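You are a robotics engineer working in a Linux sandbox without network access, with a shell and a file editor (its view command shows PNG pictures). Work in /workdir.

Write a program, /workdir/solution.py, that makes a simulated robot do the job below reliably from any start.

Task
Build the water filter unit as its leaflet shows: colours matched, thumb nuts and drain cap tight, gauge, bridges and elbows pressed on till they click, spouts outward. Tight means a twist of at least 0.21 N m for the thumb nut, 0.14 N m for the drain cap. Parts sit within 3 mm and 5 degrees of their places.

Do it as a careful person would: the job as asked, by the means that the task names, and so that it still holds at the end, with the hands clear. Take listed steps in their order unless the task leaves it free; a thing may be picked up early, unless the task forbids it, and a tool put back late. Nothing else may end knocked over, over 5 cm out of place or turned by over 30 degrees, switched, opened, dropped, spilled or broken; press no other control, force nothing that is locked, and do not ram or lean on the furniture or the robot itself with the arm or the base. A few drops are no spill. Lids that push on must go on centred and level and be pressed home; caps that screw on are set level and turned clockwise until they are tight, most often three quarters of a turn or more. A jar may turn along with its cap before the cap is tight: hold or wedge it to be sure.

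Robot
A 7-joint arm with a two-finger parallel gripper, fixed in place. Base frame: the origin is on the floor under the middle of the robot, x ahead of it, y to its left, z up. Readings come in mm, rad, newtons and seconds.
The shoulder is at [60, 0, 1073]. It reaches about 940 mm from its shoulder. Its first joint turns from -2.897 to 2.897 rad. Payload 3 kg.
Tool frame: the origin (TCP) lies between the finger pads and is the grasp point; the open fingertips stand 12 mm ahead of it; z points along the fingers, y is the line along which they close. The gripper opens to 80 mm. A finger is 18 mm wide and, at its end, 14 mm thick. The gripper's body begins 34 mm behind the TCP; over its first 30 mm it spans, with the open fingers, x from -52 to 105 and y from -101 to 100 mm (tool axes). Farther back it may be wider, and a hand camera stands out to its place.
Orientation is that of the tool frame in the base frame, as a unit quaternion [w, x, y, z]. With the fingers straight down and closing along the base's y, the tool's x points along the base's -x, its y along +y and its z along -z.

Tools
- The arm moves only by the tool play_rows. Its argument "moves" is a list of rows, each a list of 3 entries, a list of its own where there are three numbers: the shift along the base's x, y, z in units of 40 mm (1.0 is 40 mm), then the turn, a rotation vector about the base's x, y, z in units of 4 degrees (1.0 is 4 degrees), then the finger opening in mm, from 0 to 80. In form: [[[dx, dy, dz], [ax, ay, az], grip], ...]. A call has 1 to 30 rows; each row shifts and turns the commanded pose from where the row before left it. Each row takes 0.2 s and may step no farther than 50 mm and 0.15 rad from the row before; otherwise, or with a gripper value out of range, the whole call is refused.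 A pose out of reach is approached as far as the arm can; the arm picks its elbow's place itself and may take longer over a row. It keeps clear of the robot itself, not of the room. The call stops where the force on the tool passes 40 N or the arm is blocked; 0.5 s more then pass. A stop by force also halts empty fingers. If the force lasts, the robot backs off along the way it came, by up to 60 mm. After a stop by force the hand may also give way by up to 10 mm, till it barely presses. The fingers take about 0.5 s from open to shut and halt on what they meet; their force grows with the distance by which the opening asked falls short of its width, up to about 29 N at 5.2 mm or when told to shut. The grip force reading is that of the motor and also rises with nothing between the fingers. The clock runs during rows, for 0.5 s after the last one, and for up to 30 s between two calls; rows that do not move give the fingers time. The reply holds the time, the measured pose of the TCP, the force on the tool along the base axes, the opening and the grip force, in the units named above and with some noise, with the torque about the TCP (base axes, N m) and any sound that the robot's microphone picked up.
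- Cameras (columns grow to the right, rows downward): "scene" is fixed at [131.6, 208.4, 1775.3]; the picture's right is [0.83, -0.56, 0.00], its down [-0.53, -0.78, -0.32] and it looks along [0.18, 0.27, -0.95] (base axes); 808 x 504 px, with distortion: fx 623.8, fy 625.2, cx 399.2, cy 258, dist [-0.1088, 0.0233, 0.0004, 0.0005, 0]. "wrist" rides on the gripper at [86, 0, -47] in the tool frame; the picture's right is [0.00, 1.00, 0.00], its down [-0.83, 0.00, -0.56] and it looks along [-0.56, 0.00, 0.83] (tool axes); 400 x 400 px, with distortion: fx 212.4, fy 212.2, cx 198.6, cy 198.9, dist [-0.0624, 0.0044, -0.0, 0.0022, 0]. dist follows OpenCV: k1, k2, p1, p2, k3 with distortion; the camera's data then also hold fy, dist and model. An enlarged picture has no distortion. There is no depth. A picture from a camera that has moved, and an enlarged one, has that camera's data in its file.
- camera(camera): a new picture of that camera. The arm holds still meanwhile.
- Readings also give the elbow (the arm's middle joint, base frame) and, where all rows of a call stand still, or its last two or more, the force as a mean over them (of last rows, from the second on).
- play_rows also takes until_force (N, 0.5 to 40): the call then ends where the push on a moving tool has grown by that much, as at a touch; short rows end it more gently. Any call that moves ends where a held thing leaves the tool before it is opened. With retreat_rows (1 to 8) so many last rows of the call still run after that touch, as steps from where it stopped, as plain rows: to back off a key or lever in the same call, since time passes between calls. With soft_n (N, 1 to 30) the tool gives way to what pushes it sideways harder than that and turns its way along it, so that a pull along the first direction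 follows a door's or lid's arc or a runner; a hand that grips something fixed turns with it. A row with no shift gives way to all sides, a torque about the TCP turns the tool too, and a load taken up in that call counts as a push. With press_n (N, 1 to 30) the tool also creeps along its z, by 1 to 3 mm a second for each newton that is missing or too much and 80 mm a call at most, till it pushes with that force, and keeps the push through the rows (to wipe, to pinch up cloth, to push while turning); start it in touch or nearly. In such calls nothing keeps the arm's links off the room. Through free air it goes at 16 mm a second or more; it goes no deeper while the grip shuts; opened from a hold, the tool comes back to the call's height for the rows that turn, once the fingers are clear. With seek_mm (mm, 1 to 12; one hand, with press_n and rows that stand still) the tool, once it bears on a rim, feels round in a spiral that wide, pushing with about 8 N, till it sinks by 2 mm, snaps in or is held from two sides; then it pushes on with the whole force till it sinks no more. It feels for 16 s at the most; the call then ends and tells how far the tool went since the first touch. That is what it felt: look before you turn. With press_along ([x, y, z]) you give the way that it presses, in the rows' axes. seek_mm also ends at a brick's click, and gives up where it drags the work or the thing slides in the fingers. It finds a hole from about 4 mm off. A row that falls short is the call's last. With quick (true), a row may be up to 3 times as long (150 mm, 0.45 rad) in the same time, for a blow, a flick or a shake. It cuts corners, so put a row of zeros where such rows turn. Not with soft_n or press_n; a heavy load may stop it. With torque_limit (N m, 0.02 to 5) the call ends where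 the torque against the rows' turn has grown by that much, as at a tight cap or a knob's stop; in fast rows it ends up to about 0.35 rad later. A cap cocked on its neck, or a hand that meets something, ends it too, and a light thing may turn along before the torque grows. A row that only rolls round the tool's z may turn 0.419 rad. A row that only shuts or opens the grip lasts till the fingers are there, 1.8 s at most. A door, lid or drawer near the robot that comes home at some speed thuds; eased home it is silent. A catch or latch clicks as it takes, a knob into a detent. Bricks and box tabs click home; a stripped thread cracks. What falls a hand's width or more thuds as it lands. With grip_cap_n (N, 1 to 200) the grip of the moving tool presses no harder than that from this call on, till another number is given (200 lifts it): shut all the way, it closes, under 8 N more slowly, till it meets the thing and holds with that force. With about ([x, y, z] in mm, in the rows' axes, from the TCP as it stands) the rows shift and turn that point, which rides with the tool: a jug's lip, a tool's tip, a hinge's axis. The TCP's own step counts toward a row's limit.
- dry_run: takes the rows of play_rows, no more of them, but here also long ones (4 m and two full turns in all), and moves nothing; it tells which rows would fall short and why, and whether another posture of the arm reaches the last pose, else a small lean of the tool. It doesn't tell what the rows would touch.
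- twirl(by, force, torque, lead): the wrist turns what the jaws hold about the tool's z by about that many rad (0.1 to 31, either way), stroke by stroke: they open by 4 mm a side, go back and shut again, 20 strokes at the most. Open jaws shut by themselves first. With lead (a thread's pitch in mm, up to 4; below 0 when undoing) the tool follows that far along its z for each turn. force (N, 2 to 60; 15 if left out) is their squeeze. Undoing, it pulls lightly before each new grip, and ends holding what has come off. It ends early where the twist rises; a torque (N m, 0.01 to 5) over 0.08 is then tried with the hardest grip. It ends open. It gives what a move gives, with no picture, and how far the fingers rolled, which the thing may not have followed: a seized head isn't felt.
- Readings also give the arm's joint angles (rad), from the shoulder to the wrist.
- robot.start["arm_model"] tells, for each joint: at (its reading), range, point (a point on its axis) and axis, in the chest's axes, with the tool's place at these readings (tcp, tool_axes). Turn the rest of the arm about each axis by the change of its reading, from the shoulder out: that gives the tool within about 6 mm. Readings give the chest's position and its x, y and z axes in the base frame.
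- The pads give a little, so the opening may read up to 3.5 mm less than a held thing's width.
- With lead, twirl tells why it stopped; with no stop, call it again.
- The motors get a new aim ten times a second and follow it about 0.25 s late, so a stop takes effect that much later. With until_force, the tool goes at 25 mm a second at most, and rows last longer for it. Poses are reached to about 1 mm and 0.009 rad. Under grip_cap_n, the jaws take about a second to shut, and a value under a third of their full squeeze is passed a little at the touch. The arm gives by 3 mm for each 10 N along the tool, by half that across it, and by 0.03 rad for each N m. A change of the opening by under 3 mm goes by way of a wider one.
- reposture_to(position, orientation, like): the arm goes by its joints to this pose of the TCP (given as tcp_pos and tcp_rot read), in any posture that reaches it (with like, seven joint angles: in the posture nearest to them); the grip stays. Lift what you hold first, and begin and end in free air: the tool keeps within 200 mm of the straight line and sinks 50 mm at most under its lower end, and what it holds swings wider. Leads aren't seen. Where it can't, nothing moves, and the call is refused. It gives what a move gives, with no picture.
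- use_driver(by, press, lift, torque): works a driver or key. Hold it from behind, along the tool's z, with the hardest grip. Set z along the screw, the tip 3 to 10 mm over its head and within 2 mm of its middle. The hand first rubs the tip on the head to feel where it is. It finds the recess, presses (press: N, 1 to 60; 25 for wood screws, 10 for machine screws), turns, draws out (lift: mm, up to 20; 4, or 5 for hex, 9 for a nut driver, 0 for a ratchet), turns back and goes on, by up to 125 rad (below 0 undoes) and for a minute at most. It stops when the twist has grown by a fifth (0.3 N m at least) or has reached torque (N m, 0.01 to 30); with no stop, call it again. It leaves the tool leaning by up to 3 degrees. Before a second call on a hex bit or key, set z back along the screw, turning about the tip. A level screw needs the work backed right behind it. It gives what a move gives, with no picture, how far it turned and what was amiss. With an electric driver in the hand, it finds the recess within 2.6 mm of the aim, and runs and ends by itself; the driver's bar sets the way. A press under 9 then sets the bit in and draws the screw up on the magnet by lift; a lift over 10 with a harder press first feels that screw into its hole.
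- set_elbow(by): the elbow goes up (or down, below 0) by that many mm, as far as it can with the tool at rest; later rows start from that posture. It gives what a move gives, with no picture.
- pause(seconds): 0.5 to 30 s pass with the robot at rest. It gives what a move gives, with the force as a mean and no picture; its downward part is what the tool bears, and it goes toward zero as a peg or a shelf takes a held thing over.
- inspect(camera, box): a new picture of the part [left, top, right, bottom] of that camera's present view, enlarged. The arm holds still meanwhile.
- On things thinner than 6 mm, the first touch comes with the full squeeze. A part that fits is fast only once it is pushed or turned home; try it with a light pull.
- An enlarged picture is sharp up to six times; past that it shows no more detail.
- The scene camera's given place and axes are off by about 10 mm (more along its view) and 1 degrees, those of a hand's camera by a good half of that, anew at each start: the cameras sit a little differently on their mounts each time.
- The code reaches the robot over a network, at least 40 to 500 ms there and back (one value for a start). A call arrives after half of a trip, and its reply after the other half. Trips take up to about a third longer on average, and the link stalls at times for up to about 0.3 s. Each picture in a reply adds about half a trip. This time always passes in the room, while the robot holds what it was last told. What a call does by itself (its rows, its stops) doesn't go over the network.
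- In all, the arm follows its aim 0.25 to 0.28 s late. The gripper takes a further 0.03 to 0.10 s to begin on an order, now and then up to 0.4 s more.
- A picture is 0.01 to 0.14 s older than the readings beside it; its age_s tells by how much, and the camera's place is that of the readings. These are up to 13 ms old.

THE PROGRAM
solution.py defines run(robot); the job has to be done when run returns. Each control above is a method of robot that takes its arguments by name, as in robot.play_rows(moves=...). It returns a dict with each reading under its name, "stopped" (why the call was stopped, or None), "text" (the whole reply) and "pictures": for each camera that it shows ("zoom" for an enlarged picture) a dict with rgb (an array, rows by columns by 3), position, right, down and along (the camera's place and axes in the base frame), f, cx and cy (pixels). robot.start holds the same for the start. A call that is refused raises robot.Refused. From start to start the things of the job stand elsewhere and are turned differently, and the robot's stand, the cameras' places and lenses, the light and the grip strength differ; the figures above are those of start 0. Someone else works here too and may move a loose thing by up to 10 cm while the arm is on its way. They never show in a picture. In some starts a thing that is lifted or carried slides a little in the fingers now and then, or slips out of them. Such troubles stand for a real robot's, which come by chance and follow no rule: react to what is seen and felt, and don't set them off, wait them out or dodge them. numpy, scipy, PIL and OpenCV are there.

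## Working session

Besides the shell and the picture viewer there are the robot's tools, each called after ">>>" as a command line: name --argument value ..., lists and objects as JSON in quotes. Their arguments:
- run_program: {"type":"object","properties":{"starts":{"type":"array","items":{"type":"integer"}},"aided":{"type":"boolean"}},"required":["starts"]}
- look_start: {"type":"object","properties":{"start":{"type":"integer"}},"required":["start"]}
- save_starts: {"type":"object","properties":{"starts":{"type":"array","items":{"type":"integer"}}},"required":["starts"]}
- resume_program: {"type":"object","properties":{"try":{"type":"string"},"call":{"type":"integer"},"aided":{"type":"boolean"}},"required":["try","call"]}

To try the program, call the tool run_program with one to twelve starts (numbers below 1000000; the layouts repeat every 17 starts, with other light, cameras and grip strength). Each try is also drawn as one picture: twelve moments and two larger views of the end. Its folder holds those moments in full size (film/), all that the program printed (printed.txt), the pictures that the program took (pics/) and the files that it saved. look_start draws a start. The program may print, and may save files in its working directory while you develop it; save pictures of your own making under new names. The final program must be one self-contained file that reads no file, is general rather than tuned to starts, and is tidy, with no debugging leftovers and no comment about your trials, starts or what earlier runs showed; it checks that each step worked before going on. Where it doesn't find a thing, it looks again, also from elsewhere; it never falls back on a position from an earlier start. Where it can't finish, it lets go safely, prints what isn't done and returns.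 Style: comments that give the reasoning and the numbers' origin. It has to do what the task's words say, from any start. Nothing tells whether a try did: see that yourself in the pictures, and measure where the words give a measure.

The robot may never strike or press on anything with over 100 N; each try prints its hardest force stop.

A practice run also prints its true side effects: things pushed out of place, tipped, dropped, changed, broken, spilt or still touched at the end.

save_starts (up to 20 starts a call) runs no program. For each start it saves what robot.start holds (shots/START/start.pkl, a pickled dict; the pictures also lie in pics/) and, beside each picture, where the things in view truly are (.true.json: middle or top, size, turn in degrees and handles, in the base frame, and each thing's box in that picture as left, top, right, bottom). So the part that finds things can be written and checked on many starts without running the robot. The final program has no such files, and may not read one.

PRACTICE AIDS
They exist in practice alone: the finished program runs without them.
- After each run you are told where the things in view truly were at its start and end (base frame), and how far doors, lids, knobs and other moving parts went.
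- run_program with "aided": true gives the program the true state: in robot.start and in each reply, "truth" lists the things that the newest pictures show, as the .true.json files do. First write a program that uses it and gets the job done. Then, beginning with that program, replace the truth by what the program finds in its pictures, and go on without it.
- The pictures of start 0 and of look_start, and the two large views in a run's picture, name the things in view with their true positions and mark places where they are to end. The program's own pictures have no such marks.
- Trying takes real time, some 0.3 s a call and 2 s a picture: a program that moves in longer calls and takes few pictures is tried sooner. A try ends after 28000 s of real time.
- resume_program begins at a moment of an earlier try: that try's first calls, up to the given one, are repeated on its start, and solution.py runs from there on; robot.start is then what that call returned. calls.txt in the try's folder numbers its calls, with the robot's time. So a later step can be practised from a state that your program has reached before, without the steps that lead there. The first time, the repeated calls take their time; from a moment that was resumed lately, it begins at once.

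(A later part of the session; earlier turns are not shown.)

```bash
cd /workdir; cat src/51_find.py src/52_relief.py src/60_plan.py
```

```text
# ---------------------------------------------------------------- finding the parts

SURE = 0.62  # real parts score about 0.7 to 1, look-alikes in the leaflet or in shadows less


def contrast(view, thing, free):
    """How much more of the thing's paints there is within their outlines than around (up to 1).

    Only the free pixels count; None if too little of the thing is in sight.
    """
    paints, solids = [paint for paint in thing.kind.paints if paint in PAINTS], thing.solids
    uv = view.project(np.vstack([s.points for s in solids if s.colour in paints]))
    if view.inside(uv).mean() < 0.6:
        return None
    model = np.zeros(free.shape, np.uint8)
    # The cameras look down, so higher pieces cover lower ones.
    for solid in sorted(solids, key=lambda s: s.points[:, 2].max()):
        view.fill(model, solid, 1 + (*paints, solid.colour).index(solid.colour))
    rim = 2 * int(5 * view.px_per_mm(thing.pose.p)) + 1
    shares = []
    for i, paint in enumerate(paints):
        want = (model == i + 1).astype(np.uint8)
        within = cv2.erode(want, cv2.getStructuringElement(cv2.MORPH_CROSS, (3, 3)))
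        around = (cv2.dilate(want, np.ones((rim, rim))) - want) & free & (model == 0)
        if np.count_nonzero(within & free) > max(0.6 * np.count_nonzero(within), 8):
            shares.append(cv2.mean(view.paint(paint), within & free)[0] - cv2.mean(view.paint(paint), around)[0])
    return np.mean(shares) if shares else None


class Search:
    """Looks for things on a level in a set of pictures, past the things that are already known.

    Given a search in earlier pictures, it discounts the look-alikes that these show as well.
    """

    def __init__(self, views, known, level, paints=(), before=None):
        # What lies under the level can't hide a thing, but its paint could be taken for the thing's.
        similar = {*paints, *(["orange", "brass", "yellow"] if {"orange", "brass", "yellow"} & {*paints} else [])}
        self.hiders = [solid for thing in known for solid in thing.hiders
                       if solid.points[:, 2].max() > level + 3 or solid.colour in similar & {*HUES, "black"}]
        self.free = {view: 1 - view.cover(self.hiders + view.hiders) for view in views}
        self.centre, self.level, self.before = known[0].pose.p, level, before

    def ratings(self, thing, views=None):
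        """The contrast of the thing in each view that has it in sight, the best first."""
        rated = {view: contrast(view, thing, self.free[view]) for view in views or self.free}
        return dict(sorted((pair for pair in rated.items() if pair[1] is not None), key=lambda pair: -pair[1]))

    def score(self, thing):
        """Unknown things hide it in some views, so the better ones count. None if it is out of sight."""
        shares = list(self.ratings(thing).values())
        return np.percentile(shares, 60) if shares else None

    def novelty(self, thing):
        old = self.before and self.before.score(thing)
        return (self.score(thing) or 0) - max(old or 0, 0)

    def best(self, things, views=None):
        """The one of several poses at a place that looks most like the pictures."""
        # A view that loses sight of a pose says nothing for or against it.
        firsts = self.ratings(things[0], views or list(self.ratings(things[0]))[:4])
        return max(things, key=lambda thing: sum({**firsts, **self.ratings(thing, firsts)}.values()))

    def climbed(self, thing):
        """The thing slid on its level for as long as its score rises."""
        views = list(self.ratings(thing))
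        for step in (8, 8, 8, 4, 4):
            near = [Thing(thing.kind, thing.pose.shifted(by)) for by in step * grid([0, -1, 1], [0, -1, 1], 0)]
            thing = self.best(near, views[::len(views) // 6 + 1])
        return thing

    def refined(self, thing, reaches, tilt=0.0):
        """The thing moved until it fits, and the share of outline that does.

        It slides and turns on its level; given a spread of tilt, it is free in all ways.
        """
        def pose_of(x):
            return Pose.about(thing.middle, x[3:]).shifted(x[:3]) @ thing.pose

        views = list(self.ratings(thing))[:6] or list(self.free)
        x, share = fit(views, thing.kind.solids, thing.kind.paints, pose_of, np.zeros(6),
                       np.array([30, 30, 50 * tilt, tilt, tilt, 0.5 * bool(thing.period)]), reaches, self.hiders)
        return Thing(thing.kind, pose_of(x)), share

    def closest(self, thing, reaches=(7, 4, 2, 1)):
        """The same from all yaws for a standing elbow, as only its outline tells which way it points."""
        yaws = np.arange(0, 360, 30) * DEG if thing.kind in ELBOWS.values() and thing.stands else [0]
        fits = [self.refined(Thing(thing.kind, thing.pose @ Pose.flat(0, 0, 0, yaw)), reaches) for yaw in yaws]
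        return max(fits, key=lambda found: found[1])

    def agreement(self, places, colour, size):
        """For a square grid of places 5 mm apart, how well the views agree on a patch of this paint and size."""
        votes, seen = np.zeros((2, *places.shape[:2]))
        for view, free in self.free.items():
            uv = view.project(places)
            shown = view.inside(uv)
            u, v = uv[shown].round().astype(int).T
            votes[shown] += free[v, u] * view.paint(colour)[v, u]
            seen[shown] += free[v, u]
        votes, seen = (ndimage.gaussian_filter(counts, size / 3 / 5) for counts in (votes, seen))
        return votes / (seen + 0.5) - (self.before.agreement(places, colour, size) if self.before else 0)

    def patches(self, colour, z, size):
        """The middles of such patches at the level z."""
        cells = np.arange(-560, 561, 5)
        places = grid(cells + self.centre[0], cells + self.centre[1], z).reshape(len(cells), -1, 3)
        agreement = self.agreement(places, colour, size)
        return places[(agreement == ndimage.maximum_filter(agreement, 5)) & (agreement > 0.15)]

    def crossing(self, colour, near):
        """The point where the lines of sight to this paint's nearest patch meet, in a list, if there are two."""
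        across, eyes = [], []
        for view, free in self.free.items():
            places, areas = blobs(view, colour, near[2], free)
            miss = np.linalg.norm(places - near, axis=1) + 1e3 * (areas < 60)
            if miss.min(initial=1e3) < 60:
                ray = unit(places[miss.argmin()] - view.pose.p)
                across.append(np.eye(3) - np.outer(ray, ray))
                eyes.append(across[-1] @ view.pose.p)
        return [np.linalg.lstsq(np.vstack(across), np.concatenate(eyes), rcond=None)[0]] if eyes[1:] else []

    def posed(self, rough, levels):
        """How a thing that may have tumbled lies, and the merit of that guess: about 1.4 at best.

        It mostly rests on one of the levels; propped up by something, it can lie anyhow.
        """
        kind, starts, options = rough.kind, [rough], []
        for rest in kind.rests:
            point = np.append(rough.middle[:2], levels[0] + kind.mark(rest)[1][2])
            starts.append(self.climbed(self.best(kind.turned(rest, point, rough.pose.yaw))))
        for tilt in np.arange(0, max(kind.falls) + 1, 45) * DEG:
            rolls = np.arange(0, kind.period * (0 < tilt < 3) or 0.1, 45.1 * DEG)
            rests = [Pose(R=turn([tilt, 0, 0]) @ turn(roll * UP)) for roll in rolls]
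            starts += [self.best([thing for rest in rests for thing in kind.turned(rest, point)])
                       for point in self.crossing(kind.mark(rests[0])[0], rough.middle)]
        # The paint of a round thing looks the same end for end; only the outline tells.
        starts += [Thing(kind, Pose.about(start.pose(kind.centre(kind.paints[0])), np.pi * UP) @ start.pose)
                   for start in starts if start.period and not kind.period]
        for start in starts:
            free, _ = self.refined(start, (9, 6, 4, 2), 0.2)
            for thing, doubt in ((free, 0.15), (free.settled(levels), 0)):
                thing, share = self.refined(thing, (2, 1))
                options.append((thing, share + 0.5 * (self.score(thing) or 0) - doubt - 0.04 * (not thing.stands)))
        thing, merit = max(options, key=lambda option: option[1])
        # The cap's outline is much the same either way up.
        if kind is CAP and not thing.period:
            thing.pose = kind.rests[-1 if self.hollow(thing) else 0].shifted([*thing.middle[:2], thing.bottom])
        return thing, merit

    def hollow(self, thing):
        """Whether the middle of the thing's upper face is darker than the rest, as a bore 12 mm wide is."""
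        rings = np.multiply.outer([3, 9], circle(16)) + [*thing.middle[:2], thing.top]
        return np.median([np.divide(*view.sample(view.project(rings)).mean((1, 2))) for view in self.free]) < 0.87

    def guesses(self, kind, rest):
        """Groups of things in that pose of rest; each group stands for one place where one may be."""
        paint, middle = kind.mark(rest)
        if kind is HEAD:
            reds, blues = (self.patches(colour, self.level + 2 * middle[2], 25) for colour in ("red", "blue"))
            return [[Thing(kind, between_marks(red, blue, self.level + middle[2]) @ rest.shifted(-middle))]
                    for red, blue in itertools.product(reds, blues) if abs(np.linalg.norm(blue - red) - 230) < 15]
        # A standing cartridge shows the side of its band, which lies up to its radius off its axis.
        offsets = (0, -14, 14) if kind in CARTRIDGES.values() and not rest.tilt else 0
        return [[thing for by in grid(offsets, offsets, 0) for thing in kind.turned(rest, place + by)]
                for place in self.patches(paint, self.level + middle[2], max(kind.width, 24))]

    def find(self, kind, rests, allowed):
        """The things of this kind at allowed places, with their scores, the best first."""
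        rough = [self.best(things) for rest in rests for things in self.guesses(kind, rest)
                 if allowed(things[0].middle)]
        kept = []
        for thing in sorted(rough, key=self.novelty, reverse=True)[:kind.count + 7]:
            thing, _ = self.closest(self.climbed(thing), (7, 5, 3))
            if all(np.linalg.norm(thing.middle - other.middle) > 20 for _, other in kept):
                kept.append((self.novelty(thing), thing))
            if sum(score > SURE + 0.1 for score, _ in kept) == kind.count:
                break
        return sorted(kept, key=lambda pair: -pair[0])
# ---------------------------------------------------------------- the furniture's shape

def straightened(view):
    """The picture's fine detail without distortion, where it is valid, and its camera matrix."""
    K = np.array([[view.f[0], 0, view.c[0]], [0, view.f[1], view.c[1]], [0, 0, 1]])
    # Ratios to the neighbourhood don't depend on the exposure.
    detail = np.log(cv2.GaussianBlur(view.rgb.astype(np.float32), (0, 0), 0.6) + 20)
    detail -= cv2.GaussianBlur(detail, (0, 0), 3)
    valid = cv2.undistort(1 - view.cover(view.hiders), K, view.dist)
    return cv2.undistort(detail, K, view.dist), cv2.erode(valid, np.ones((13, 13))), K


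def stereo_points(views, level, free):
    """Points on textured surfaces, for the first picture's free pixels, from others taken some cm off.

    Each height is tried in turn: at the right one, all pictures agree around a pixel.
    """
    def power(image):
        return cv2.blur(cv2.transform(image * image, np.ones((1, 3))), (7, 7))

    (first, valid, K), eye = straightened(views[0]), views[0].pose
    free = cv2.erode(cv2.undistort(free, K, views[0].dist), np.ones((7, 7)))
    to_rays, contrast = eye.R @ np.linalg.inv(K), power(first) + 1e-4
    # Even steps in parallax, of about half a pixel, from below the bench to near the camera.
    drops = 1 / np.linspace(1 / (eye.p[2] - level + 60), 1 / 130, 130)
    cost = np.zeros((len(drops), *valid.shape), np.float32)
    for view in views[1:]:
        other, other_valid, K = straightened(view)
        for i, drop in enumerate(drops):
            plane = np.eye(3) - np.outer(eye.p - view.pose.p, UP) / drop
            moved, seen = (cv2.warpPerspective(image, K @ view.pose.R.T @ plane @ to_rays, valid.shape[::-1],
                                               flags=cv2.INTER_LINEAR | cv2.WARP_INVERSE_MAP)
                           for image in (other, other_valid))
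            cost[i] += np.where(seen, power(first - moved) / contrast, 1) / (len(views) - 1)
    # Only edges themselves count, as the window smears them over their surroundings.
    rows, columns = np.nonzero(valid & free & (np.linalg.norm(first, axis=2) > 0.08))
    cost = cost[:, rows, columns]
    best = cost.argmin(0)
    rival = np.where(np.abs(np.arange(len(drops))[:, None] - best) > 5, cost, 9).min(0)
    sure = (cost.min(0) < np.minimum(0.28, 0.5 * rival)) & (best > 0)
    rays = np.column_stack([columns, rows, np.ones(len(rows))])[sure] @ to_rays.T
    return eye.p - rays * (drops[best[sure]] / rays[:, 2])[:, None]


def leaflet_plane(points):
    """The frame of the steep plane that most points lie on (x level, y up it), and its range in x."""
    chance, best, plane = np.random.default_rng(0), np.zeros(0, int), None
    for a, b, c in points[chance.integers(len(points), size=(300, 3))]:
        normal = unit(np.cross(b - a, c - a) + 1e-9)
        near = np.flatnonzero(np.abs((points - a) @ normal) < 4)
        if 0.2 < abs(normal[2]) < 0.8 and len(near) > len(best):
            best = near
    if len(best) < 2000:
        return Pose(), (0, 0)
    middle = points[best].mean(0)
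    normal = np.linalg.eigh(np.cov(points[best].T))[1][:, 0]
    normal *= np.sign(normal[2])
    level = unit(np.cross(UP, normal))
    plane = Pose(middle, np.column_stack([level, np.cross(normal, level), normal]))
    # Other things that the plane happens to cut give few points.
    counts, edges = np.histogram(plane.inv()(points[best])[:, 0], np.arange(-400, 400, 4))
    dense = np.flatnonzero(counts > len(best) / 1000)
    return plane, (edges[dense[0]] - 4, edges[dense[-1] + 1] + 4)


def furniture_relief(points, base, known):
    """The relief of what the points show beside the known things' columns."""
    edges, levels, points = Relief.EDGES, Relief.LEVELS, base.inv()(points)
    cells = (edges[1:] + edges[:-1]) / 2
    middles, shape = grid(cells, cells, 0), (len(cells), len(cells))
    # Parts lie close under the leaflet, so it gets a plane of its own, up to its top at 270.
    plane, (left, right) = leaflet_plane(points[(points[:, 2] > 30) & (np.abs(points[:, 0]) < 330)])
    x, _, over = plane.inv()(middles).T
    leaflet = -over / plane.R[2, 2]
    leaflet = np.where((x > left) & (x < right) & (leaflet < 330), leaflet.clip(0, 270), 0).reshape(shape)
    x, _, over = plane.inv()(points).T
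    counts = np.histogramdd(points[(x < left) | (x > right) | (over > 20)], (edges, edges, levels))[0]
    # Stereo smears a thing by about 10 mm, and the bench itself by as much in height.
    beside = gaps(np.append(base(middles), 0 * middles[:, :1], 1)[:, None], known).reshape(shape) > 14
    counts *= beside[..., None] * (levels[1:] > 12)
    # False matches come in small clumps, or hang in the air; real surfaces give hundreds of points.
    dense = ndimage.uniform_filter(counts, (3, 3, 7), mode="constant") * 63 > 40
    clumps = ndimage.label(ndimage.maximum_filter(dense, (3, 3, 7)))[0]
    solid = (counts > 1) & dense & np.isin(clumps, clumps[..., levels[1:] < 120])
    tops = (solid * levels[1:]).max(2).astype(np.float32)
    tops *= (tops > 60) | (ndimage.uniform_filter(np.sign(tops), 5) > 0.25)
    # Plain patches between the edges give no points, so gaps of a few cm are filled.
    tops = cv2.morphologyEx(tops, cv2.MORPH_CLOSE, np.ones((5, 5))) * beside
    # The tips of tall things are often missed.
    return Relief(base, np.maximum(tops + 0.15 * np.maximum(tops - 50, 0), leaflet))
# ---------------------------------------------------------------- planning

OVERHEAD = 175.0  # at this height the fingertips pass over any loose part, wherever it has got to
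NO_LOAD = np.zeros((0, 4))


def in_steps(a, b, longest):
    """Postures from a to b, both included."""
    return np.linspace(a, b, int(np.ceil(np.max(np.abs(b - a) / longest))) + 1)


class Bench:
    """What is known to stand where."""

    def __init__(self, shoulder):
        # A first guess at the bench's height; the views of the base's labels measure it.
        self.base = Thing(BASE, Pose((0, 0, 740.0)))
        self.loose, self.fitted = [], []
        self.area = None  # the polygon round the places where the parts first stood
        # Till the bench is surveyed, all of it counts as being as high as a standing leaflet.
        self.furniture = Relief(self.base.pose, np.full((2, 2), 270))
        self.trunk = np.float32([[*shoulder[:2], 0, 0, 0, 110, shoulder[2] + 60]])

    @property
    def level(self):
        return self.base.pose.p[2]

    def inset(self, place):
        """How far a place is within the area; the bench goes on for a part's radius, 13 mm, beyond that."""
        return cv2.pointPolygonTest(self.area, tuple(place[:2]), True)

    def things(self, without=()):
        return [thing for thing in [self.base] + self.fitted + self.loose if thing not in without]

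    def columns(self, without=(), extra=()):
        return np.vstack([self.trunk] + [columns_of(thing.kind, thing.pose)
                                         for thing in self.things(without) + list(extra)])

    def hiders(self, without=()):
        return [solid for thing in self.things(without) for solid in thing.hiders]

    def move_base(self, pose):
        shift = pose @ self.base.pose.inv()
        for thing in [self.base] + self.fitted:
            thing.pose = shift @ thing.pose


class Pilot:
    """Chooses postures and paths that keep the robot clear of what is on the bench."""

    def __init__(self, arm, bench):
        self.arm, self.bench, self.chain = arm, bench, arm.chain
        self.spurned = []  # poses of the tool at which something has gone wrong

    def bearing(self, point):
        return heading(point - self.chain.shoulder)

    def balls(self, q, opening, load=NO_LOAD):
        """Balls that cover the arm and what it carries, in each posture."""
        *_, tcp, R = self.chain.forward(q)
        return np.concatenate([in_frames(np.vstack([finger_balls(opening), HAND_BALLS, load]), tcp, R),
                               self.chain.forearm(q)], 1)

    def room(self, balls, columns, reach):
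        return np.minimum(gaps(balls, columns, reach), self.bench.furniture.gaps(balls))

    def hand_strain(self, p, R, opening, columns):
        fingers, hand = in_frames(finger_balls(opening), p, R), in_frames(HAND_BALLS, p, R)
        # What the fingertips stay above, such as a part's seat, doesn't cramp them.
        tips = (fingers[..., 2] - fingers[..., 3]).min()
        height = (hand[..., 2] - hand[..., 3]).min(1) - self.bench.level
        return (strain(self.room(fingers, columns[columns[:, 6] > tips], FINGER_GAPS[1]), FINGER_GAPS)
                + strain(np.minimum(self.room(hand, columns, HAND_GAPS[1]), height), HAND_GAPS))

    def arm_strain(self, q, columns):
        # A wrist near its stops, or a nearly straight wrist or elbow, leaves little freedom to correct.
        low, high = self.chain.rolls(q)
        return (strain(self.room(self.chain.forearm(q), columns, ARM_GAPS[1]), ARM_GAPS) + 0.3 * np.abs(q[:, 2])
                + 0.1 * strain(np.minimum(q[:, 6] - low, high - q[:, 6]), (0, 1))
                + 0.3 * ramp(q[:, 3], 1.0, 0.5) + 0.5 * ramp(q[:, 3], 0.75, 0.5) + ramp(q[:, 5], 0.3, -0.4))

    def rate(self, tools, opening, columns):
        """The best posture for each tool pose, and how awkward it is; inf where there is none."""
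        p, R = stacked(tools)
        q, (hand, arm) = np.zeros((len(p), 7)), np.full((2, len(p)), np.inf)
        near = self.chain.within_reach(p, R)
        if near.any():
            hand[near] = self.hand_strain(p[near], R[near], opening, columns)
        # The next try comes from another side: 20 mm or 25 degrees count as different.
        for pose in self.spurned:
            hand += 0.5 * ((np.linalg.norm(p - pose.p, axis=1) < 20) & (np.sum(R * pose.R, (1, 2)) > 2.81))
        # The elbow swings aside only where that may get the forearm past something.
        for swivel in (0, -0.4, 0.4, -0.8, 0.8, -1.2, 1.2):
            todo = np.flatnonzero(hand + 0.3 * abs(swivel) + 0.3 < (hand + arm).min() if swivel else hand < np.inf)
            if len(todo):
                postures, reached = self.chain.solve(p[todo], R[todo], self.chain.seeds(p[todo], R[todo], swivel))
                cost = np.where(reached, self.arm_strain(postures, columns), np.inf)
                better = cost < arm[todo]
                q[todo[better]], arm[todo[better]] = postures[better], cost[better]
        return q, hand + arm

    def widest_roll(self, tool, q, opening, limit):
        """The longest arc that the last joint alone can turn there: the turn to its start, and its length."""
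        turns = np.arange(*self.chain.rolls(q), 3 * DEG) - q[6]
        tools = [tool @ Pose.flat(0, 0, 0, by) for by in turns]
        arcs, count = ndimage.label(self.hand_strain(*stacked(tools), opening, self.bench.columns()) <= limit)
        if not count:
            raise Setback("no room to turn the hand")
        arc = turns[arcs == 1 + np.bincount(arcs)[1:].argmax()]
        return arc[0], arc[-1] - arc[0]

    def first_reached(self, poses, seeds, bend=0.7):
        """The posture, in a list, for the first of these poses that the arm gets to with its elbow so bent.

        An elbow at 0.7 rad has 5 mm of reach in hand, about the model's error.
        """
        postures, reached = self.chain.solve(*stacked(poses), seeds, drift=True)
        clear = gaps(self.chain.forearm(postures), self.bench.trunk) > 9
        return list(postures[reached & clear & (postures[:, 3] > bend)][:1])

    def ascent(self, pose, q):
        """A function that gives, for a height, pairs of postures: one straight over the pose, one at that height.

        Where the arm can't rise that far, the second is drawn in toward the shoulder, aslant or out, or set upright.
        """
        rungs, inward, bend = [q], unit((self.chain.shoulder - pose.p) * [1, 1, 0]), min(0.7, q[3] - 0.04)
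        while len(rungs) < 28 and (higher := self.first_reached([pose.raised(20 * len(rungs))], rungs[-1], bend)):
            rungs += higher

        @lru_cache
        def pairs(height):
            rise = max(height - pose.p[2], 0)
            top = np.array([np.interp(rise / 20, range(len(rungs)), joint) for joint in np.transpose(rungs)])
            if rise / 20 <= len(rungs) - 1:
                return [[top, top]]
            lines = [[pose.raised(rise).shifted(turn(angle * DEG * UP) @ inward * by) for by in range(20, 220, 20)]
                     for angle in (0, -55, 55, 180)]
            upright = [Pose(drawn_in.p, hand_axes(heading(pose.R[:, 1]) - np.pi / 2)) for drawn_in in lines[0]]
            ends = sum((self.first_reached(line, top) for line in lines), [])
            return [[top, end] for end in ends or self.first_reached(upright, self.chain.seeds(*stacked(upright), 0))]

        return pairs

    def route(self, tool, q, over, load):
        """The postures of the lowest way, by the joints, between a straight rise and a straight descent."""
        start, columns, end = self.arm.pose, self.bench.columns(), tool.p[2] + over
        ups, downs = self.ascent(start, self.arm.q), self.ascent(tool, q)
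        for margin, height in itertools.product((18, 6), np.arange(min(start.p[2], end), self.bench.level + 540, 20)):
            for up, down in itertools.product(ups(height), downs(max(height, end))):
                ends = list(itertools.pairwise(up + down[::-1]))
                # These steps move the hand by about 15 mm.
                legs = [self.balls(in_steps(a, b, [.017, .023, .03, .023, .03, .03, .04]), self.arm.width, load)
                        for a, b in ends]
                lowest = (legs[1][..., 2] - legs[1][..., 3]).min() - self.bench.level
                if lowest > OVERHEAD - 20 and self.room(np.vstack(legs), columns, 20).min() > margin:
                    # Short legs stay near the straight line, so the robot doesn't pick a way of its own.
                    return np.vstack([up[0]] + [in_steps(a, b, [0.8] * 6 + [3])[1:] for a, b in ends])
        raise Setback("no clear way there")

    def travel(self, tool, q, over=0, load=NO_LOAD):
        """Goes over a pose that has the posture q, by that much or as high as the arm gets there.

        load holds balls for a thing in the hand.
        """
        arm, postures = self.arm, self.route(tool, q, over, load)
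        way = self.chain.poses(postures)
        # The model is some mm off, so the last pose is put right over the true one.
        rise, top = way[0].p[2] - arm.pose.p[2], way[-1].p[2] - tool.p[2]
        way[-1] = tool.raised(top)
        if rise > 4 and not arm.rise(rise):
            raise Setback("stopped on the way up")
        # As it rises, the arm may swing its elbow otherwise than foreseen; the way is then planned anew.
        if rise > 20 and np.abs(arm.q - postures[0]).max() > 0.3:
            return self.travel(tool, q, over, load)
        if not (all(map(arm.go, way[1:], postures[1:])) and (top < over + 4 or arm.follow([tool.raised(over)]))):
            raise Setback("stopped on the way")

    def visit(self, goals):
        """Goes to the first of these poses that has room; False if none has."""
        q, cost = self.rate(goals, self.arm.grip, self.bench.columns())
        for i in np.flatnonzero(cost < 0.5)[:1]:
            self.travel(goals[i], q[i])
            return True
        return False
```

```bash
cd /workdir; cat src/62_grips.py
```

```text
# ---------------------------------------------------------------- choosing grips

RELEASE = 9.0  # how much wider than a part the fingers open to let it go, or to take it in a tight place
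AWKWARD = 1.3  # from this cost on, a part is better moved to an open place first
# A cartridge's foot that pushes a part: its radius, how far behind the part it comes down, and how high it skims.
RAKE_RADIUS, RUN_UP, SKIM = 22.0, 7.0, 3.0
SPOT_YAWS = np.arange(0, 360, 20) * DEG


@dataclass(eq=False)
class Grip:
    """The tool's pose in a part's frame, the width between the pads and how insecure that is."""
    pose: Pose
    width: float
    cost: float


@dataclass
class Reach:
    """A pose of the tool, the arm's posture there and how awkward that is."""
    tool: Pose = None
    q: np.ndarray = None
    opening: float = 0
    cost: float = 0
    off: Pose = None  # how the tool stands off its grip; as the fingers shut, they sweep or swivel the part in


@dataclass
class Stroke:
    """A push on a thing with the foot of a cartridge in that grip or, with none, with the shut fingertips."""
    thing: Thing = None
    moved: Pose = None
    way: np.ndarray = None  # how far the tool goes from its start
    grip: Grip = None
    start: Reach = None
    balls: np.ndarray = None  # the room that the arm, the cartridge and the thing pass through
    cost: float = np.inf


@dataclass
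class Move:
    """A way to take a thing to its seat or, with no step, to a free place on the bench, maybe after a stroke."""
    thing: Thing
    grip: Grip = None
    pick: Reach = None
    place: Reach = None
    cost: float = np.inf
    step: Step = None
    stroke: Stroke = None

    def __bool__(self):
        return bool(self.cost < np.inf)

    @property
    def goal(self):
        return self.place.tool @ self.grip.pose.inv()


def cheapest(options):
    return min(options, key=lambda option: option.cost)


def first(moves):
    return next(filter(None, moves), Move(None))


def distinct(items, key):
    """The first of the items for each value of the key."""
    firsts = {}
    for item in items:
        firsts.setdefault(key(item), item)
    return list(firsts.values())


@lru_cache
def spins(period):
    """The turns about its axis after which a part looks the same."""
    return [Pose.flat(0, 0, 0, yaw) for yaw in np.arange(0, 2 * np.pi - 1e-6, period or 5 * DEG)]


def alike(thing, period):
    """The poses that differ from the thing's by a turn about its upright axis."""
    return [thing.pose @ spin for spin in spins(period)] if thing.stands else [thing.pose]


def sole(lean):
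    """How high the TCP is when the fingers' lowest corner is a good mm over the ground."""
    return FINGERTIP * np.cos(lean) + 9 * np.sin(abs(lean)) + 1.3


def touch(kind, grip, x=0):
    """The length of the line on which the pads bear; they span 18 mm in x and reach from -8 to 12 in z."""
    line = grip.inv()(grid(x, 0, np.arange(*kind.waist, 0.5)))
    return np.sum((np.abs(line[:, 0]) < 9) & (np.abs(line[:, 2] - 2) < 10)) / 2


@lru_cache
def standing_grips(kind, upright):
    """The ways to hold a standing part, the best first.

    The flat pads keep a part as it stood, so the hand may lean, which lengthens its reach.
    """
    options = []
    for lean, height, (yaw, x, width), side, short in itertools.product(
            np.array([0] if upright else [0, -10, 10, -20, 20, -30, 30, -40, 40, -50]) * DEG, kind.grips,
            [(0, 0, kind.width), *kind.spans], (0, np.pi) if kind.period > np.pi else (0,),
            (0,) if kind.period or upright else (0, 6)):
        pose = Pose((x - short * np.sign(lean), 0, max(height, sole(lean))), hand_axes(yaw + side, lean))
        # An elbow's spout should be on the camera's side, where its yaw shows.
        hidden = kind in ELBOWS.values() and not yaw + side
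        if touch(kind, pose, x) >= 4 and (lean or not short):
            options.append(Grip(pose, width, 0.6 * lean ** 2 + 0.15 * (height > kind.grips[0]) + 0.05 * short
                                + 0.4 * bool(yaw or x or hidden) + 0.2 * ramp(touch(kind, pose, x), 6, 4)))
    return sorted(options, key=lambda grip: grip.cost)


@lru_cache
def lowest_hand(lean):
    """The tool's lowest pose at that lean over the level 0."""
    R = hand_axes(0, lean)
    return Pose(UP * max(sole(lean), 7 - np.min(HAND_BALLS[:, :3] @ R[2] - HAND_BALLS[:, 3])), R)


@lru_cache(32)
def fallen_grips(kind, pose):
    """The ways to hold a part as it lies, closing along one of its axes, the best first."""
    corners, axis, options = pose(kind.corners), pose.R[:, 2], []
    if kind.period:
        lines = pose.R.T
    elif Thing(kind, pose).period:
        lines = [unit(np.cross(axis, UP)), axis]
    else:
        lines = [turn(yaw * UP)[0] for yaw in np.arange(0, 180, 30) * DEG]
    heights = {kind.grips[0], *np.linspace(*kind.waist, 3 + int(np.ptp(kind.waist) / 50))[1:-1]}
    # The hand can roll round a cartridge till the lower finger is a mm over the ground.
    ways = [(0, 0), (5, 0)] + [(0, -18 * DEG), (0, 18 * DEG)] * (kind in CARTRIDGES.values())
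    for line, side, lean, height, (short, roll) in itertools.product(
            [line for line in lines if abs(line[2]) < 0.8], (-np.pi / 2, np.pi / 2),
            np.array([-50, -45, -40, -30, -15, 0, 10, 20, 25, 30]) * DEG, heights, ways):
        R, p = turn(roll * axis) @ hand_axes(heading(line) + side, lean), pose([0, 0, height])
        across = (corners - p) @ R[:, 1]
        p += R[:, 1] * (across.min() + across.max()) / 2 - short * R[:, 2]
        if roll:
            p += 8 * turn(roll * axis) @ UP
        else:
            p[2] = max(p[2], corners[:, 2].min() + lowest_hand(lean).p[2])
        grip = pose.inv() @ Pose(p, R)
        # The palm begins 34 mm behind the TCP.
        if np.ptp(across) < 55 and touch(kind, grip) >= 4 and grip.inv()(kind.corners)[:, 2].min() > -31:
            cost = 0.2 * lean ** 2 + 0.02 * short + 2 * abs(roll) + abs(line[2]) + 0.3 * ramp(touch(kind, grip), 12, 4)
            options.append(Grip(grip, np.ptp(across), cost))
    return sorted(options, key=lambda grip: grip.cost)


@lru_cache(32)
def turnings(kind, pose, tilt):
    """The moves that bring a fallen part to rest at that tilt by leaning the hand, the best first.

    They end over the origin, with the part's top toward x. The bench lets the lean change by
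    80 degrees or so; the part drops and tips the rest of the way by itself.
    """
    foot, moves = kind.corners[kind.corners[:, 2] < 1, 1].max(), []
    totter = 0.2 if tilt else 0.7 * np.arctan(2 * foot / kind.corners[:, 2].max())
    rests = [rest for rest in kind.rests if abs(rest.tilt - tilt) < 0.1]
    for grip, lean, rest in itertools.product(fallen_grips(kind, pose), np.arange(-65, 51, 5) * DEG, rests):
        turned = lowest_hand(lean) @ grip.pose.inv()
        miss = np.arccos(np.clip(turned.R[2] @ rest.R[2], -1, 1)) if kind.period else abs(turned.tilt - tilt)
        if miss < (0.6 if tilt else totter):
            thing = Thing(kind, Pose.flat(0, 0, 0, -heading(turned.R[:, 2])) @ turned)
            drop = max(thing.bottom, 0)
            if drop < 20:
                tool = thing.pose.shifted(-np.append(thing.middle[:2], thing.bottom - drop)) @ grip.pose
                moves.append(Move(None, grip, None, Reach(tool), grip.cost + 0.8 * (miss / totter) ** 2 + 0.05 * drop))
    return sorted(moves, key=lambda move: move.cost)


class Planner:
    """Decides which part is moved next, and finds grips with room at both ends of its way."""

    def __init__(self, pilot):
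        self.pilot, self.bench = pilot, pilot.bench
        self.checked, self.known = set(), {}
        self.reserved = []  # pairs of a thing that is being freed and balls for the room that this needs

    def balls(self, reach):
        return self.pilot.balls(reach.q[None], reach.opening)

    def reach(self, poses, grip, opening, columns, span=0, off=Pose(), extra=0):
        """The least awkward way to hold a part so in one of these poses, with span more to either side.

        extra holds a cost to add for each pose.
        """
        tools = [pose @ grip.pose @ off for pose in poses]
        q, cost = self.pilot.rate(tools, opening, columns)
        cost = extra + np.max([np.roll(cost, by) for by in range(-span, span + 1)], 0)
        i = cost.argmin()
        return Reach(tools[i], q[i], opening, cost[i], off)

    def recalled(self, work, columns, *question):
        """What work gives, worked out only once for as long as the situation stays the same."""
        key = (hash(columns.tobytes()), self.bench.furniture, len(self.pilot.spurned), *question)
            self.known[key] = work()

    def pick(self, thing, grip, columns, limit=np.inf):
        """Wide open fingers are safest; in tight places they open less, or come down off centre or askew."""
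        best, ways = Reach(cost=np.inf), [(0, 2 * RELEASE, 0, 0), (0.15, RELEASE, 0, 0)]
        # Only squat parts slide without tipping; a lying one swivels, but takes up more of the opening.
        sweep = {HEAD: 8, GAUGE: 16, NUT: 20, CAP: 20, RING: 20}.get(thing.kind)
        for side in (-1, 1):
            if not thing.stands:
                ways += [(0.8, 18, 0, side * 15 * DEG), (1.4, 28, 0, side * 32 * DEG)]
            elif sweep:
                ways += [(0.6, RELEASE + 2 * sweep, side * sweep, 0)]
        for cost, more, sweep, skew in sorted(ways):
            if cost < min(best.cost - 0.05, limit):
                off = Pose((0, sweep, 0), turn(skew * (thing.pose @ grip.pose).R[2]))
                reach = self.recalled(
                    lambda: self.reach(alike(thing, thing.kind.period), grip, grip.width + more, columns, off=off),
                    columns, thing.pose, grip, more, sweep, skew)
                best = cheapest([best, replace(reach, cost=reach.cost + cost)])
        return best

    def move(self, thing, goals, columns, step=None, limit=np.inf):
        """The best way to bring the thing to one of the goals, or with none, just to take it."""
        kind, best, screwed = thing.kind, Move(thing), bool(step and thing.kind.twist)
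        for grip in standing_grips(kind, screwed or kind is HEAD) if thing.stands else fallen_grips(kind, thing.pose):
            spare = min(best.cost - 0.1, limit) - grip.cost
            if spare <= 0:
                break
            pick = self.pick(thing, grip, columns, spare)
            if pick.cost < spare:
                # Screwing takes strokes of 60 degrees at least.
                place = self.reach(goals, grip, grip.width + RELEASE, columns, 6 * screwed) if goals else Reach()
                best = cheapest([best, Move(thing, grip, pick, place, grip.cost + pick.cost + place.cost, step)])
        return best

    def taking(self, thing, without=(), limit=np.inf):
        return self.move(thing, None, self.bench.columns([thing, *without]), limit=limit)

    def fitting(self, thing, step, columns, limit=np.inf):
        seated = Thing(step.kind, self.bench.base.pose @ step.seat)
        return self.move(thing, alike(seated, step.kind.period), columns, step, limit)

    def later(self, thing, steps, without=(), limit=np.inf):
        """The cost of fitting the thing once its turn has come and the unit has grown."""
        bench = self.bench
        if not thing.stands or thing.bottom > bench.level + 4:
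            return np.inf
        turn_of = {step.kind: n for n, group in enumerate(steps) for step in group}
        n = turn_of[thing.kind]
        step = next(step for step in steps[n] if step.kind is thing.kind)
        gone = [other for other in bench.loose if turn_of[other.kind] < n]
        seated = [Thing(s.kind, bench.base.pose @ s.seat) for s in sum(steps[:n + 1], []) if s is not step]
        return self.fitting(thing, step, bench.columns([thing, *gone, *without], seated), limit).cost

    def free_places(self, thing):
        """Places on the bench within easy reach, the roomiest first."""
        bench = self.bench
        places = bench.base.pose(grid(np.arange(-450, 450, 15), np.arange(-300, 300, 15), 0))
        away = np.linalg.norm((places - self.pilot.chain.shoulder)[:, :2], axis=1)
        places = places[(away > 280) & (away < 760) & [bench.inset(place) > 0 for place in places]]
        balls = np.append(places, np.zeros((len(places), 1)), 1)[:, None]
        columns = bench.columns([thing], [Thing(HEAD, bench.base.pose @ Pose((0, ROW_Y, HEAD_SEAT)))])
        # The fingers need room from all things; the hand, thrice as wide, from tall ones and the unit to be.
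        tall = columns[:, 6] > bench.level + (60 if thing.kind.grips[0] < 60 else 170)
        room = np.min([gaps(balls, columns, 90), gaps(balls, columns[tall], 270) / 3 + 10,
                       bench.furniture.gaps(balls)], 0)
        while room.max() > 32:
            place = places[room.argmax()]
            room[np.linalg.norm(places - place, axis=1) < 45] = 0
            yield place

    def spares_reserved(self, thing, moved):
        return all(gaps(balls, columns_of(moved.kind, moved.pose)) > 25 for other, balls in self.reserved
                   if other is not thing and other in self.bench.things())

    def aside(self, thing, steps):
        """A move to a free place from which the thing will be easy to fit."""
        kind, best, taking = thing.kind, Move(thing), self.taking(thing)
        if kind is HEAD or not taking:
            return best
        if not thing.stands:
            return self.righting(thing)
        columns, period = self.bench.columns([thing]), min(kind.period, np.pi)
        options = (Thing(kind, Pose.flat(*place, yaw)) for place in self.free_places(thing)
                   for yaw in np.arange(0, period or 0.1, 30 * DEG) + self.bench.base.pose.yaw)
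        options = (moved for moved in options if self.spares_reserved(thing, moved))
        for moved in itertools.islice(options, 48 if period else 12):
            cost = self.later(moved, steps, [thing], AWKWARD - 0.2)
            if cost < AWKWARD - 0.2:
                move = self.move(thing, alike(moved, period), columns, limit=best.cost - cost)
                best = cheapest([best, replace(move, cost=move.cost + cost)])
                if best.cost < taking.cost + 0.6:
                    break
        return best

    def outlook(self, kind, tilt, spots, columns):
        """For each spot, how awkward it would be to take a part that lay there at that tilt, to turn it on."""
        lying = Thing(kind, Pose(R=turn([0, 0, np.pi / 2]) @ turn([tilt, 0, 0])))
        lying = lying.pose.shifted(-np.append(lying.middle[:2], lying.bottom))
        poses = [spot @ lying for spot in spots]
        moves = distinct(turnings(kind, lying, tilt - np.pi / 2), lambda move: (lying @ move.grip.pose).R[2, 0].round(2))
        costs = np.min([move.cost + self.pilot.rate([pose @ move.grip.pose for pose in poses],
                                                    move.grip.width + 2 * RELEASE, columns)[1] for move in moves], 0)
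        costs[self.pilot.room(in_frames(np.insert(kind.corners, 3, 0, 1), *stacked(poses)), columns, 9) < 8] = np.inf
        # It lands a little off, so the yaws next to the chosen one count as well.
        worst = ndimage.maximum_filter1d(costs.reshape(-1, len(SPOT_YAWS)), 3, mode="wrap").ravel()
        return (costs + np.minimum(worst, 3)) / 2

    def righting(self, thing):
        """A move that stands a fallen part on a free place, or lays it where the next one gets further."""
        kind, columns = thing.kind, self.bench.columns([thing])
        spots = [Pose.flat(*place, yaw) for place in itertools.islice(self.free_places(thing), 12) for yaw in SPOT_YAWS]
        for tilt in (0, np.pi / 2, np.pi) * bool(spots):
            moves = [replace(move, thing=thing, pick=pick, cost=move.cost + pick.cost)
                     for move in turnings(kind, thing.pose, tilt) for pick in [self.pick(thing, move.grip, columns)]]
            moves = distinct(sorted(filter(None, moves), key=lambda move: move.cost),
                             lambda move: (move.place.tool.R.round(1) + 0).tobytes())[:12]
            if moves:
                extra = tilt and self.outlook(kind, tilt, spots, columns)
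                return cheapest(replace(move, place=place, cost=move.cost + place.cost) for move in moves
                                for place in [self.reach([spot @ move.goal for spot in spots], move.grip,
                                                         move.grip.width + RELEASE, columns, extra=extra)])
        return Move(thing)

    def putting_down(self, thing, grip):
        """Where the part in the hand can be put: on the bench where it came from, or else on a free place."""
        origin = np.append(thing.middle[:2], thing.bottom)
        for place in itertools.chain([origin] * int(origin[2] < self.bench.level + 4), self.free_places(thing)):
            poses = alike(Thing(thing.kind, thing.pose.shifted(place - origin)), min(thing.kind.period, np.pi))
            reach = self.reach(poses, grip, grip.width + RELEASE, self.bench.columns())
            if reach.cost < AWKWARD and all(np.linalg.norm(reach.tool.p - pose.p) > 25 for pose in self.pilot.spurned):
                return Move(thing, grip, reach, reach, reach.cost)
        raise Setback(f"no place to put the {thing.kind.name} down")

    def unblocking(self, thing, steps):
        """A move that clears away a loose part that keeps the hand from the thing."""
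        def remoteness(other):
            return np.linalg.norm(other.pose.p - thing.pose.p) / (1 + other.kind.waist[1] / 60)

        blockers = sorted((other for other in self.bench.loose if other is not thing and other.kind is not HEAD),
                          key=remoteness)[:6]
        freed = self.taking(thing, blockers)
        enough = min(self.taking(thing).cost - 0.5, freed.cost + 0.5)
        if not freed.cost < enough:
            return Move(thing)
        for blocker in blockers[::-1]:
            fewer = [other for other in blockers if other is not blocker]
            move = self.taking(thing, fewer, enough)
            if move.cost < enough:
                blockers, freed = fewer, move
        self.reserved.append((thing, self.balls(freed.pick)))
        return first(self.aside(blocker, steps) for blocker in blockers)

    def stroke(self, thing, moved, grip, columns):
        """The least awkward way to push the thing to the pose moved, with a cartridge in this grip."""
        pilot, level, along = self.pilot, self.bench.level, unit(moved.p - thing.pose.p)
        waist = thing.pose([0, 0, np.mean(thing.kind.waist)])
        behind = waist - along * (np.max((waist - thing.corners) @ along) + RAKE_RADIUS + RUN_UP)
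        way, feet = moved.p - thing.pose.p + RUN_UP * along, []
        # A slanting cartridge reaches further, but the raised side of its foot would pass over a low part.
        for yaw, slant in grid(np.arange(0, 360, 15), [0, -15, 15]) * DEG:
            R = turn(yaw * UP) @ turn([0, -slant, 0])
            height = level + SKIM + RAKE_RADIUS * np.sin(abs(slant))
            if height - RAKE_RADIUS * R[:, 2] @ along < level + thing.kind.waist[1] - 3:
                feet.append(Pose(behind + R[:, 2] * (height - behind[2]) / R[2, 2], R))
        tools, shares = [foot @ grip.pose for foot in feet], np.linspace(0, 1, 5)
        (p, R), (q, cost) = stacked(tools), pilot.rate(tools, grip.width, columns)
        best = Stroke()
        for i in np.argsort(cost)[:6]:
            if cost[i] < best.cost:
                places, axes = p[i] + np.outer(shares, way), np.tile(R[i], (len(shares), 1, 1))
                postures, reached = pilot.chain.solve(places, axes, q[i], drift=True)
                strains = pilot.hand_strain(places, axes, grip.width, columns) + pilot.arm_strain(postures, columns)
                rake = in_frames(grid(0, 0, [5, 35, 65, 95, 120], RAKE_RADIUS),
                                 *stacked([feet[i].shifted(share * way) for share in shares]))
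                total = (grip.cost + 0.2 * bool(feet[i].tilt) + max(cost[i], strains.max())
                         + strain(pilot.room(rake, columns, 15).min(), (3, 15)))
                if reached.all() and total < best.cost:
                    balls = np.concatenate([rake, pilot.balls(postures, grip.width)], 1)
                    best = Stroke(thing, moved, way, grip, Reach(tools[i], q[i]), balls.reshape(1, -1, 4), total)
        return best

    def strokes(self, thing, length, columns):
        """The strokes of that length that would bring the thing to where it is easy to take, the best first."""
        grips = [grip for grip in standing_grips(CARTRIDGES["black"], False) if grip.cost < 0.33 and not grip.pose.p[0]]
        radius, options = np.linalg.norm(thing.kind.corners[:, :2], axis=1).max(), []
        for yaw in np.arange(0, 360, 15) * DEG:
            shift = turn(yaw * UP) @ [length, 0, 0]
            moved = Thing(thing.kind, thing.pose.shifted(shift))
            track = np.insert(thing.middle + np.outer(np.linspace(0.2, 1, 5), shift), 3, radius, 1)[None]
            if self.bench.inset(moved.pose.p) < -12 or self.pilot.room(track, columns, 9) < 8:
                continue
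            stroke = cheapest(self.stroke(thing, moved.pose, grip, columns) for grip in grips)
            freed = stroke.cost < 2 * AWKWARD and self.move(moved, None, columns, limit=AWKWARD - 0.2)
            if freed:
                options.append(replace(stroke, cost=stroke.cost + freed.cost,
                                       balls=np.hstack([stroke.balls, track, self.balls(freed.pick)])))
        return sorted(options, key=lambda option: option.cost)

    def raking(self, thing, steps):
        """A move toward pushing a part from behind a post with a cartridge, over which the wrist clears the post."""
        bench, fixed = self.bench, self.bench.columns(self.bench.loose)
        rakes = [other for other in bench.loose if other.kind in CARTRIDGES.values() and other.stands]
        if not rakes or thing in rakes or thing.kind is HEAD or not thing.stands:
            return Move(thing)
        # A round foot sheds a round part sideways, by an angle that grows fivefold over 100 mm.
        for stroke in itertools.chain.from_iterable(
                self.recalled(lambda: self.strokes(thing, length, fixed), fixed, thing.pose, length)
                for length in (75, 105, 45)):
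            move = self.readying(stroke, steps, lambda: cheapest(
                Move(rake, stroke.grip, pick, pick, pick.cost, None, stroke) for rake in rakes
                for pick in [self.pick(rake, stroke.grip, bench.columns([rake]))]))
            if move:
                return move
        return Move(thing)

    def toppling(self, thing, steps):
        """A move toward tipping the head from its side back onto its foot."""
        along = -unit(thing.pose.R[:, 2] * [1, 1, 0])
        # Pushed 6 mm under its upper edge, it falls after 13 mm; the fingertips rise with it, over its nipples.
        point = np.append(thing.pose(22 * UP)[:2], thing.top - 8) - 5 * along
        moved, way = Pose.flat(*(thing.pose.p + 21 * along)[:2], thing.bottom, thing.pose.yaw), 30 * along + 11 * UP
        tools = [Pose(point + FINGERTIP * UP - along * (np.abs(along @ R[:, :2]) @ [9, 14]), R)
                 for R in map(hand_axes, heading(along) + np.arange(8) * np.pi / 4)]
        (q, cost), (_, last) = (self.pilot.rate([tool.shifted(by) for tool in tools], 0, self.bench.columns([thing]))
                                for by in (0, way))
        i = np.argmin(cost + last)
        landing = np.insert(moved(grid(np.linspace(-140, 140, 15), 0, 13)), 3, 13, 1)[None]
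        stroke = Stroke(thing, moved, way, None, Reach(tools[i], q[i]), landing, cost[i] + last[i])
        return self.readying(stroke, steps, lambda: Move(thing, None, stroke.start, None, stroke.cost, None, stroke))

    def readying(self, stroke, steps, move):
        """A move that clears a loose part out of the stroke's way or, if there is none, the one that move gives."""
        in_way = [other for other in self.bench.loose
                  if other is not stroke.thing and gaps(stroke.balls, columns_of(other.kind, other.pose)) < 10]
        self.reserved.append((stroke.thing, stroke.balls))
        if not in_way:
            return move()
        return first(remedy(other, steps) for remedy in (self.aside, self.unblocking) for other in in_way)

    def making_room(self, things, steps):
        """A move that gets one of these things out of a place where it is, or will be, hard to take."""
        costs = {thing: self.later(thing, steps) for thing in things}
        hard = {thing: self.taking(thing).cost for thing in things if costs[thing] > AWKWARD}
        return first(itertools.chain(
            (self.toppling(thing, steps) for thing in hard if thing.kind is HEAD and not thing.stands),
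            (self.aside(thing, steps) for thing in hard if hard[thing] < min(AWKWARD, costs[thing] - 0.5)),
            (self.unblocking(thing, steps) for thing in hard if hard[thing] >= AWKWARD),
            (self.raking(thing, steps) for thing in hard if hard[thing] > AWKWARD + 0.3),
            (self.aside(thing, steps) for thing in hard if AWKWARD <= hard[thing] < costs[thing] - 0.5)))

    def next_move(self, steps):
        """steps holds what remains of the leaflet, in groups."""
        bench = self.bench
        # What the growing unit would shut in is first set down in the open.
        move = self.making_room([thing for thing in bench.loose if thing not in self.checked], steps)
        if move:
            self.checked.clear()
            return move
        self.checked, self.reserved = {thing for thing in bench.loose if thing.stands}, []
        due = {step.kind: step for step in steps[0][::-1]}
        things = [thing for thing in bench.loose if thing.kind in due]
        moves = [self.fitting(thing, due[thing.kind], bench.columns([thing])) for thing in things if thing.stands]
        return cheapest(moves + [Move(None)]) or first(self.unblocking(thing, steps) for thing in things)
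```

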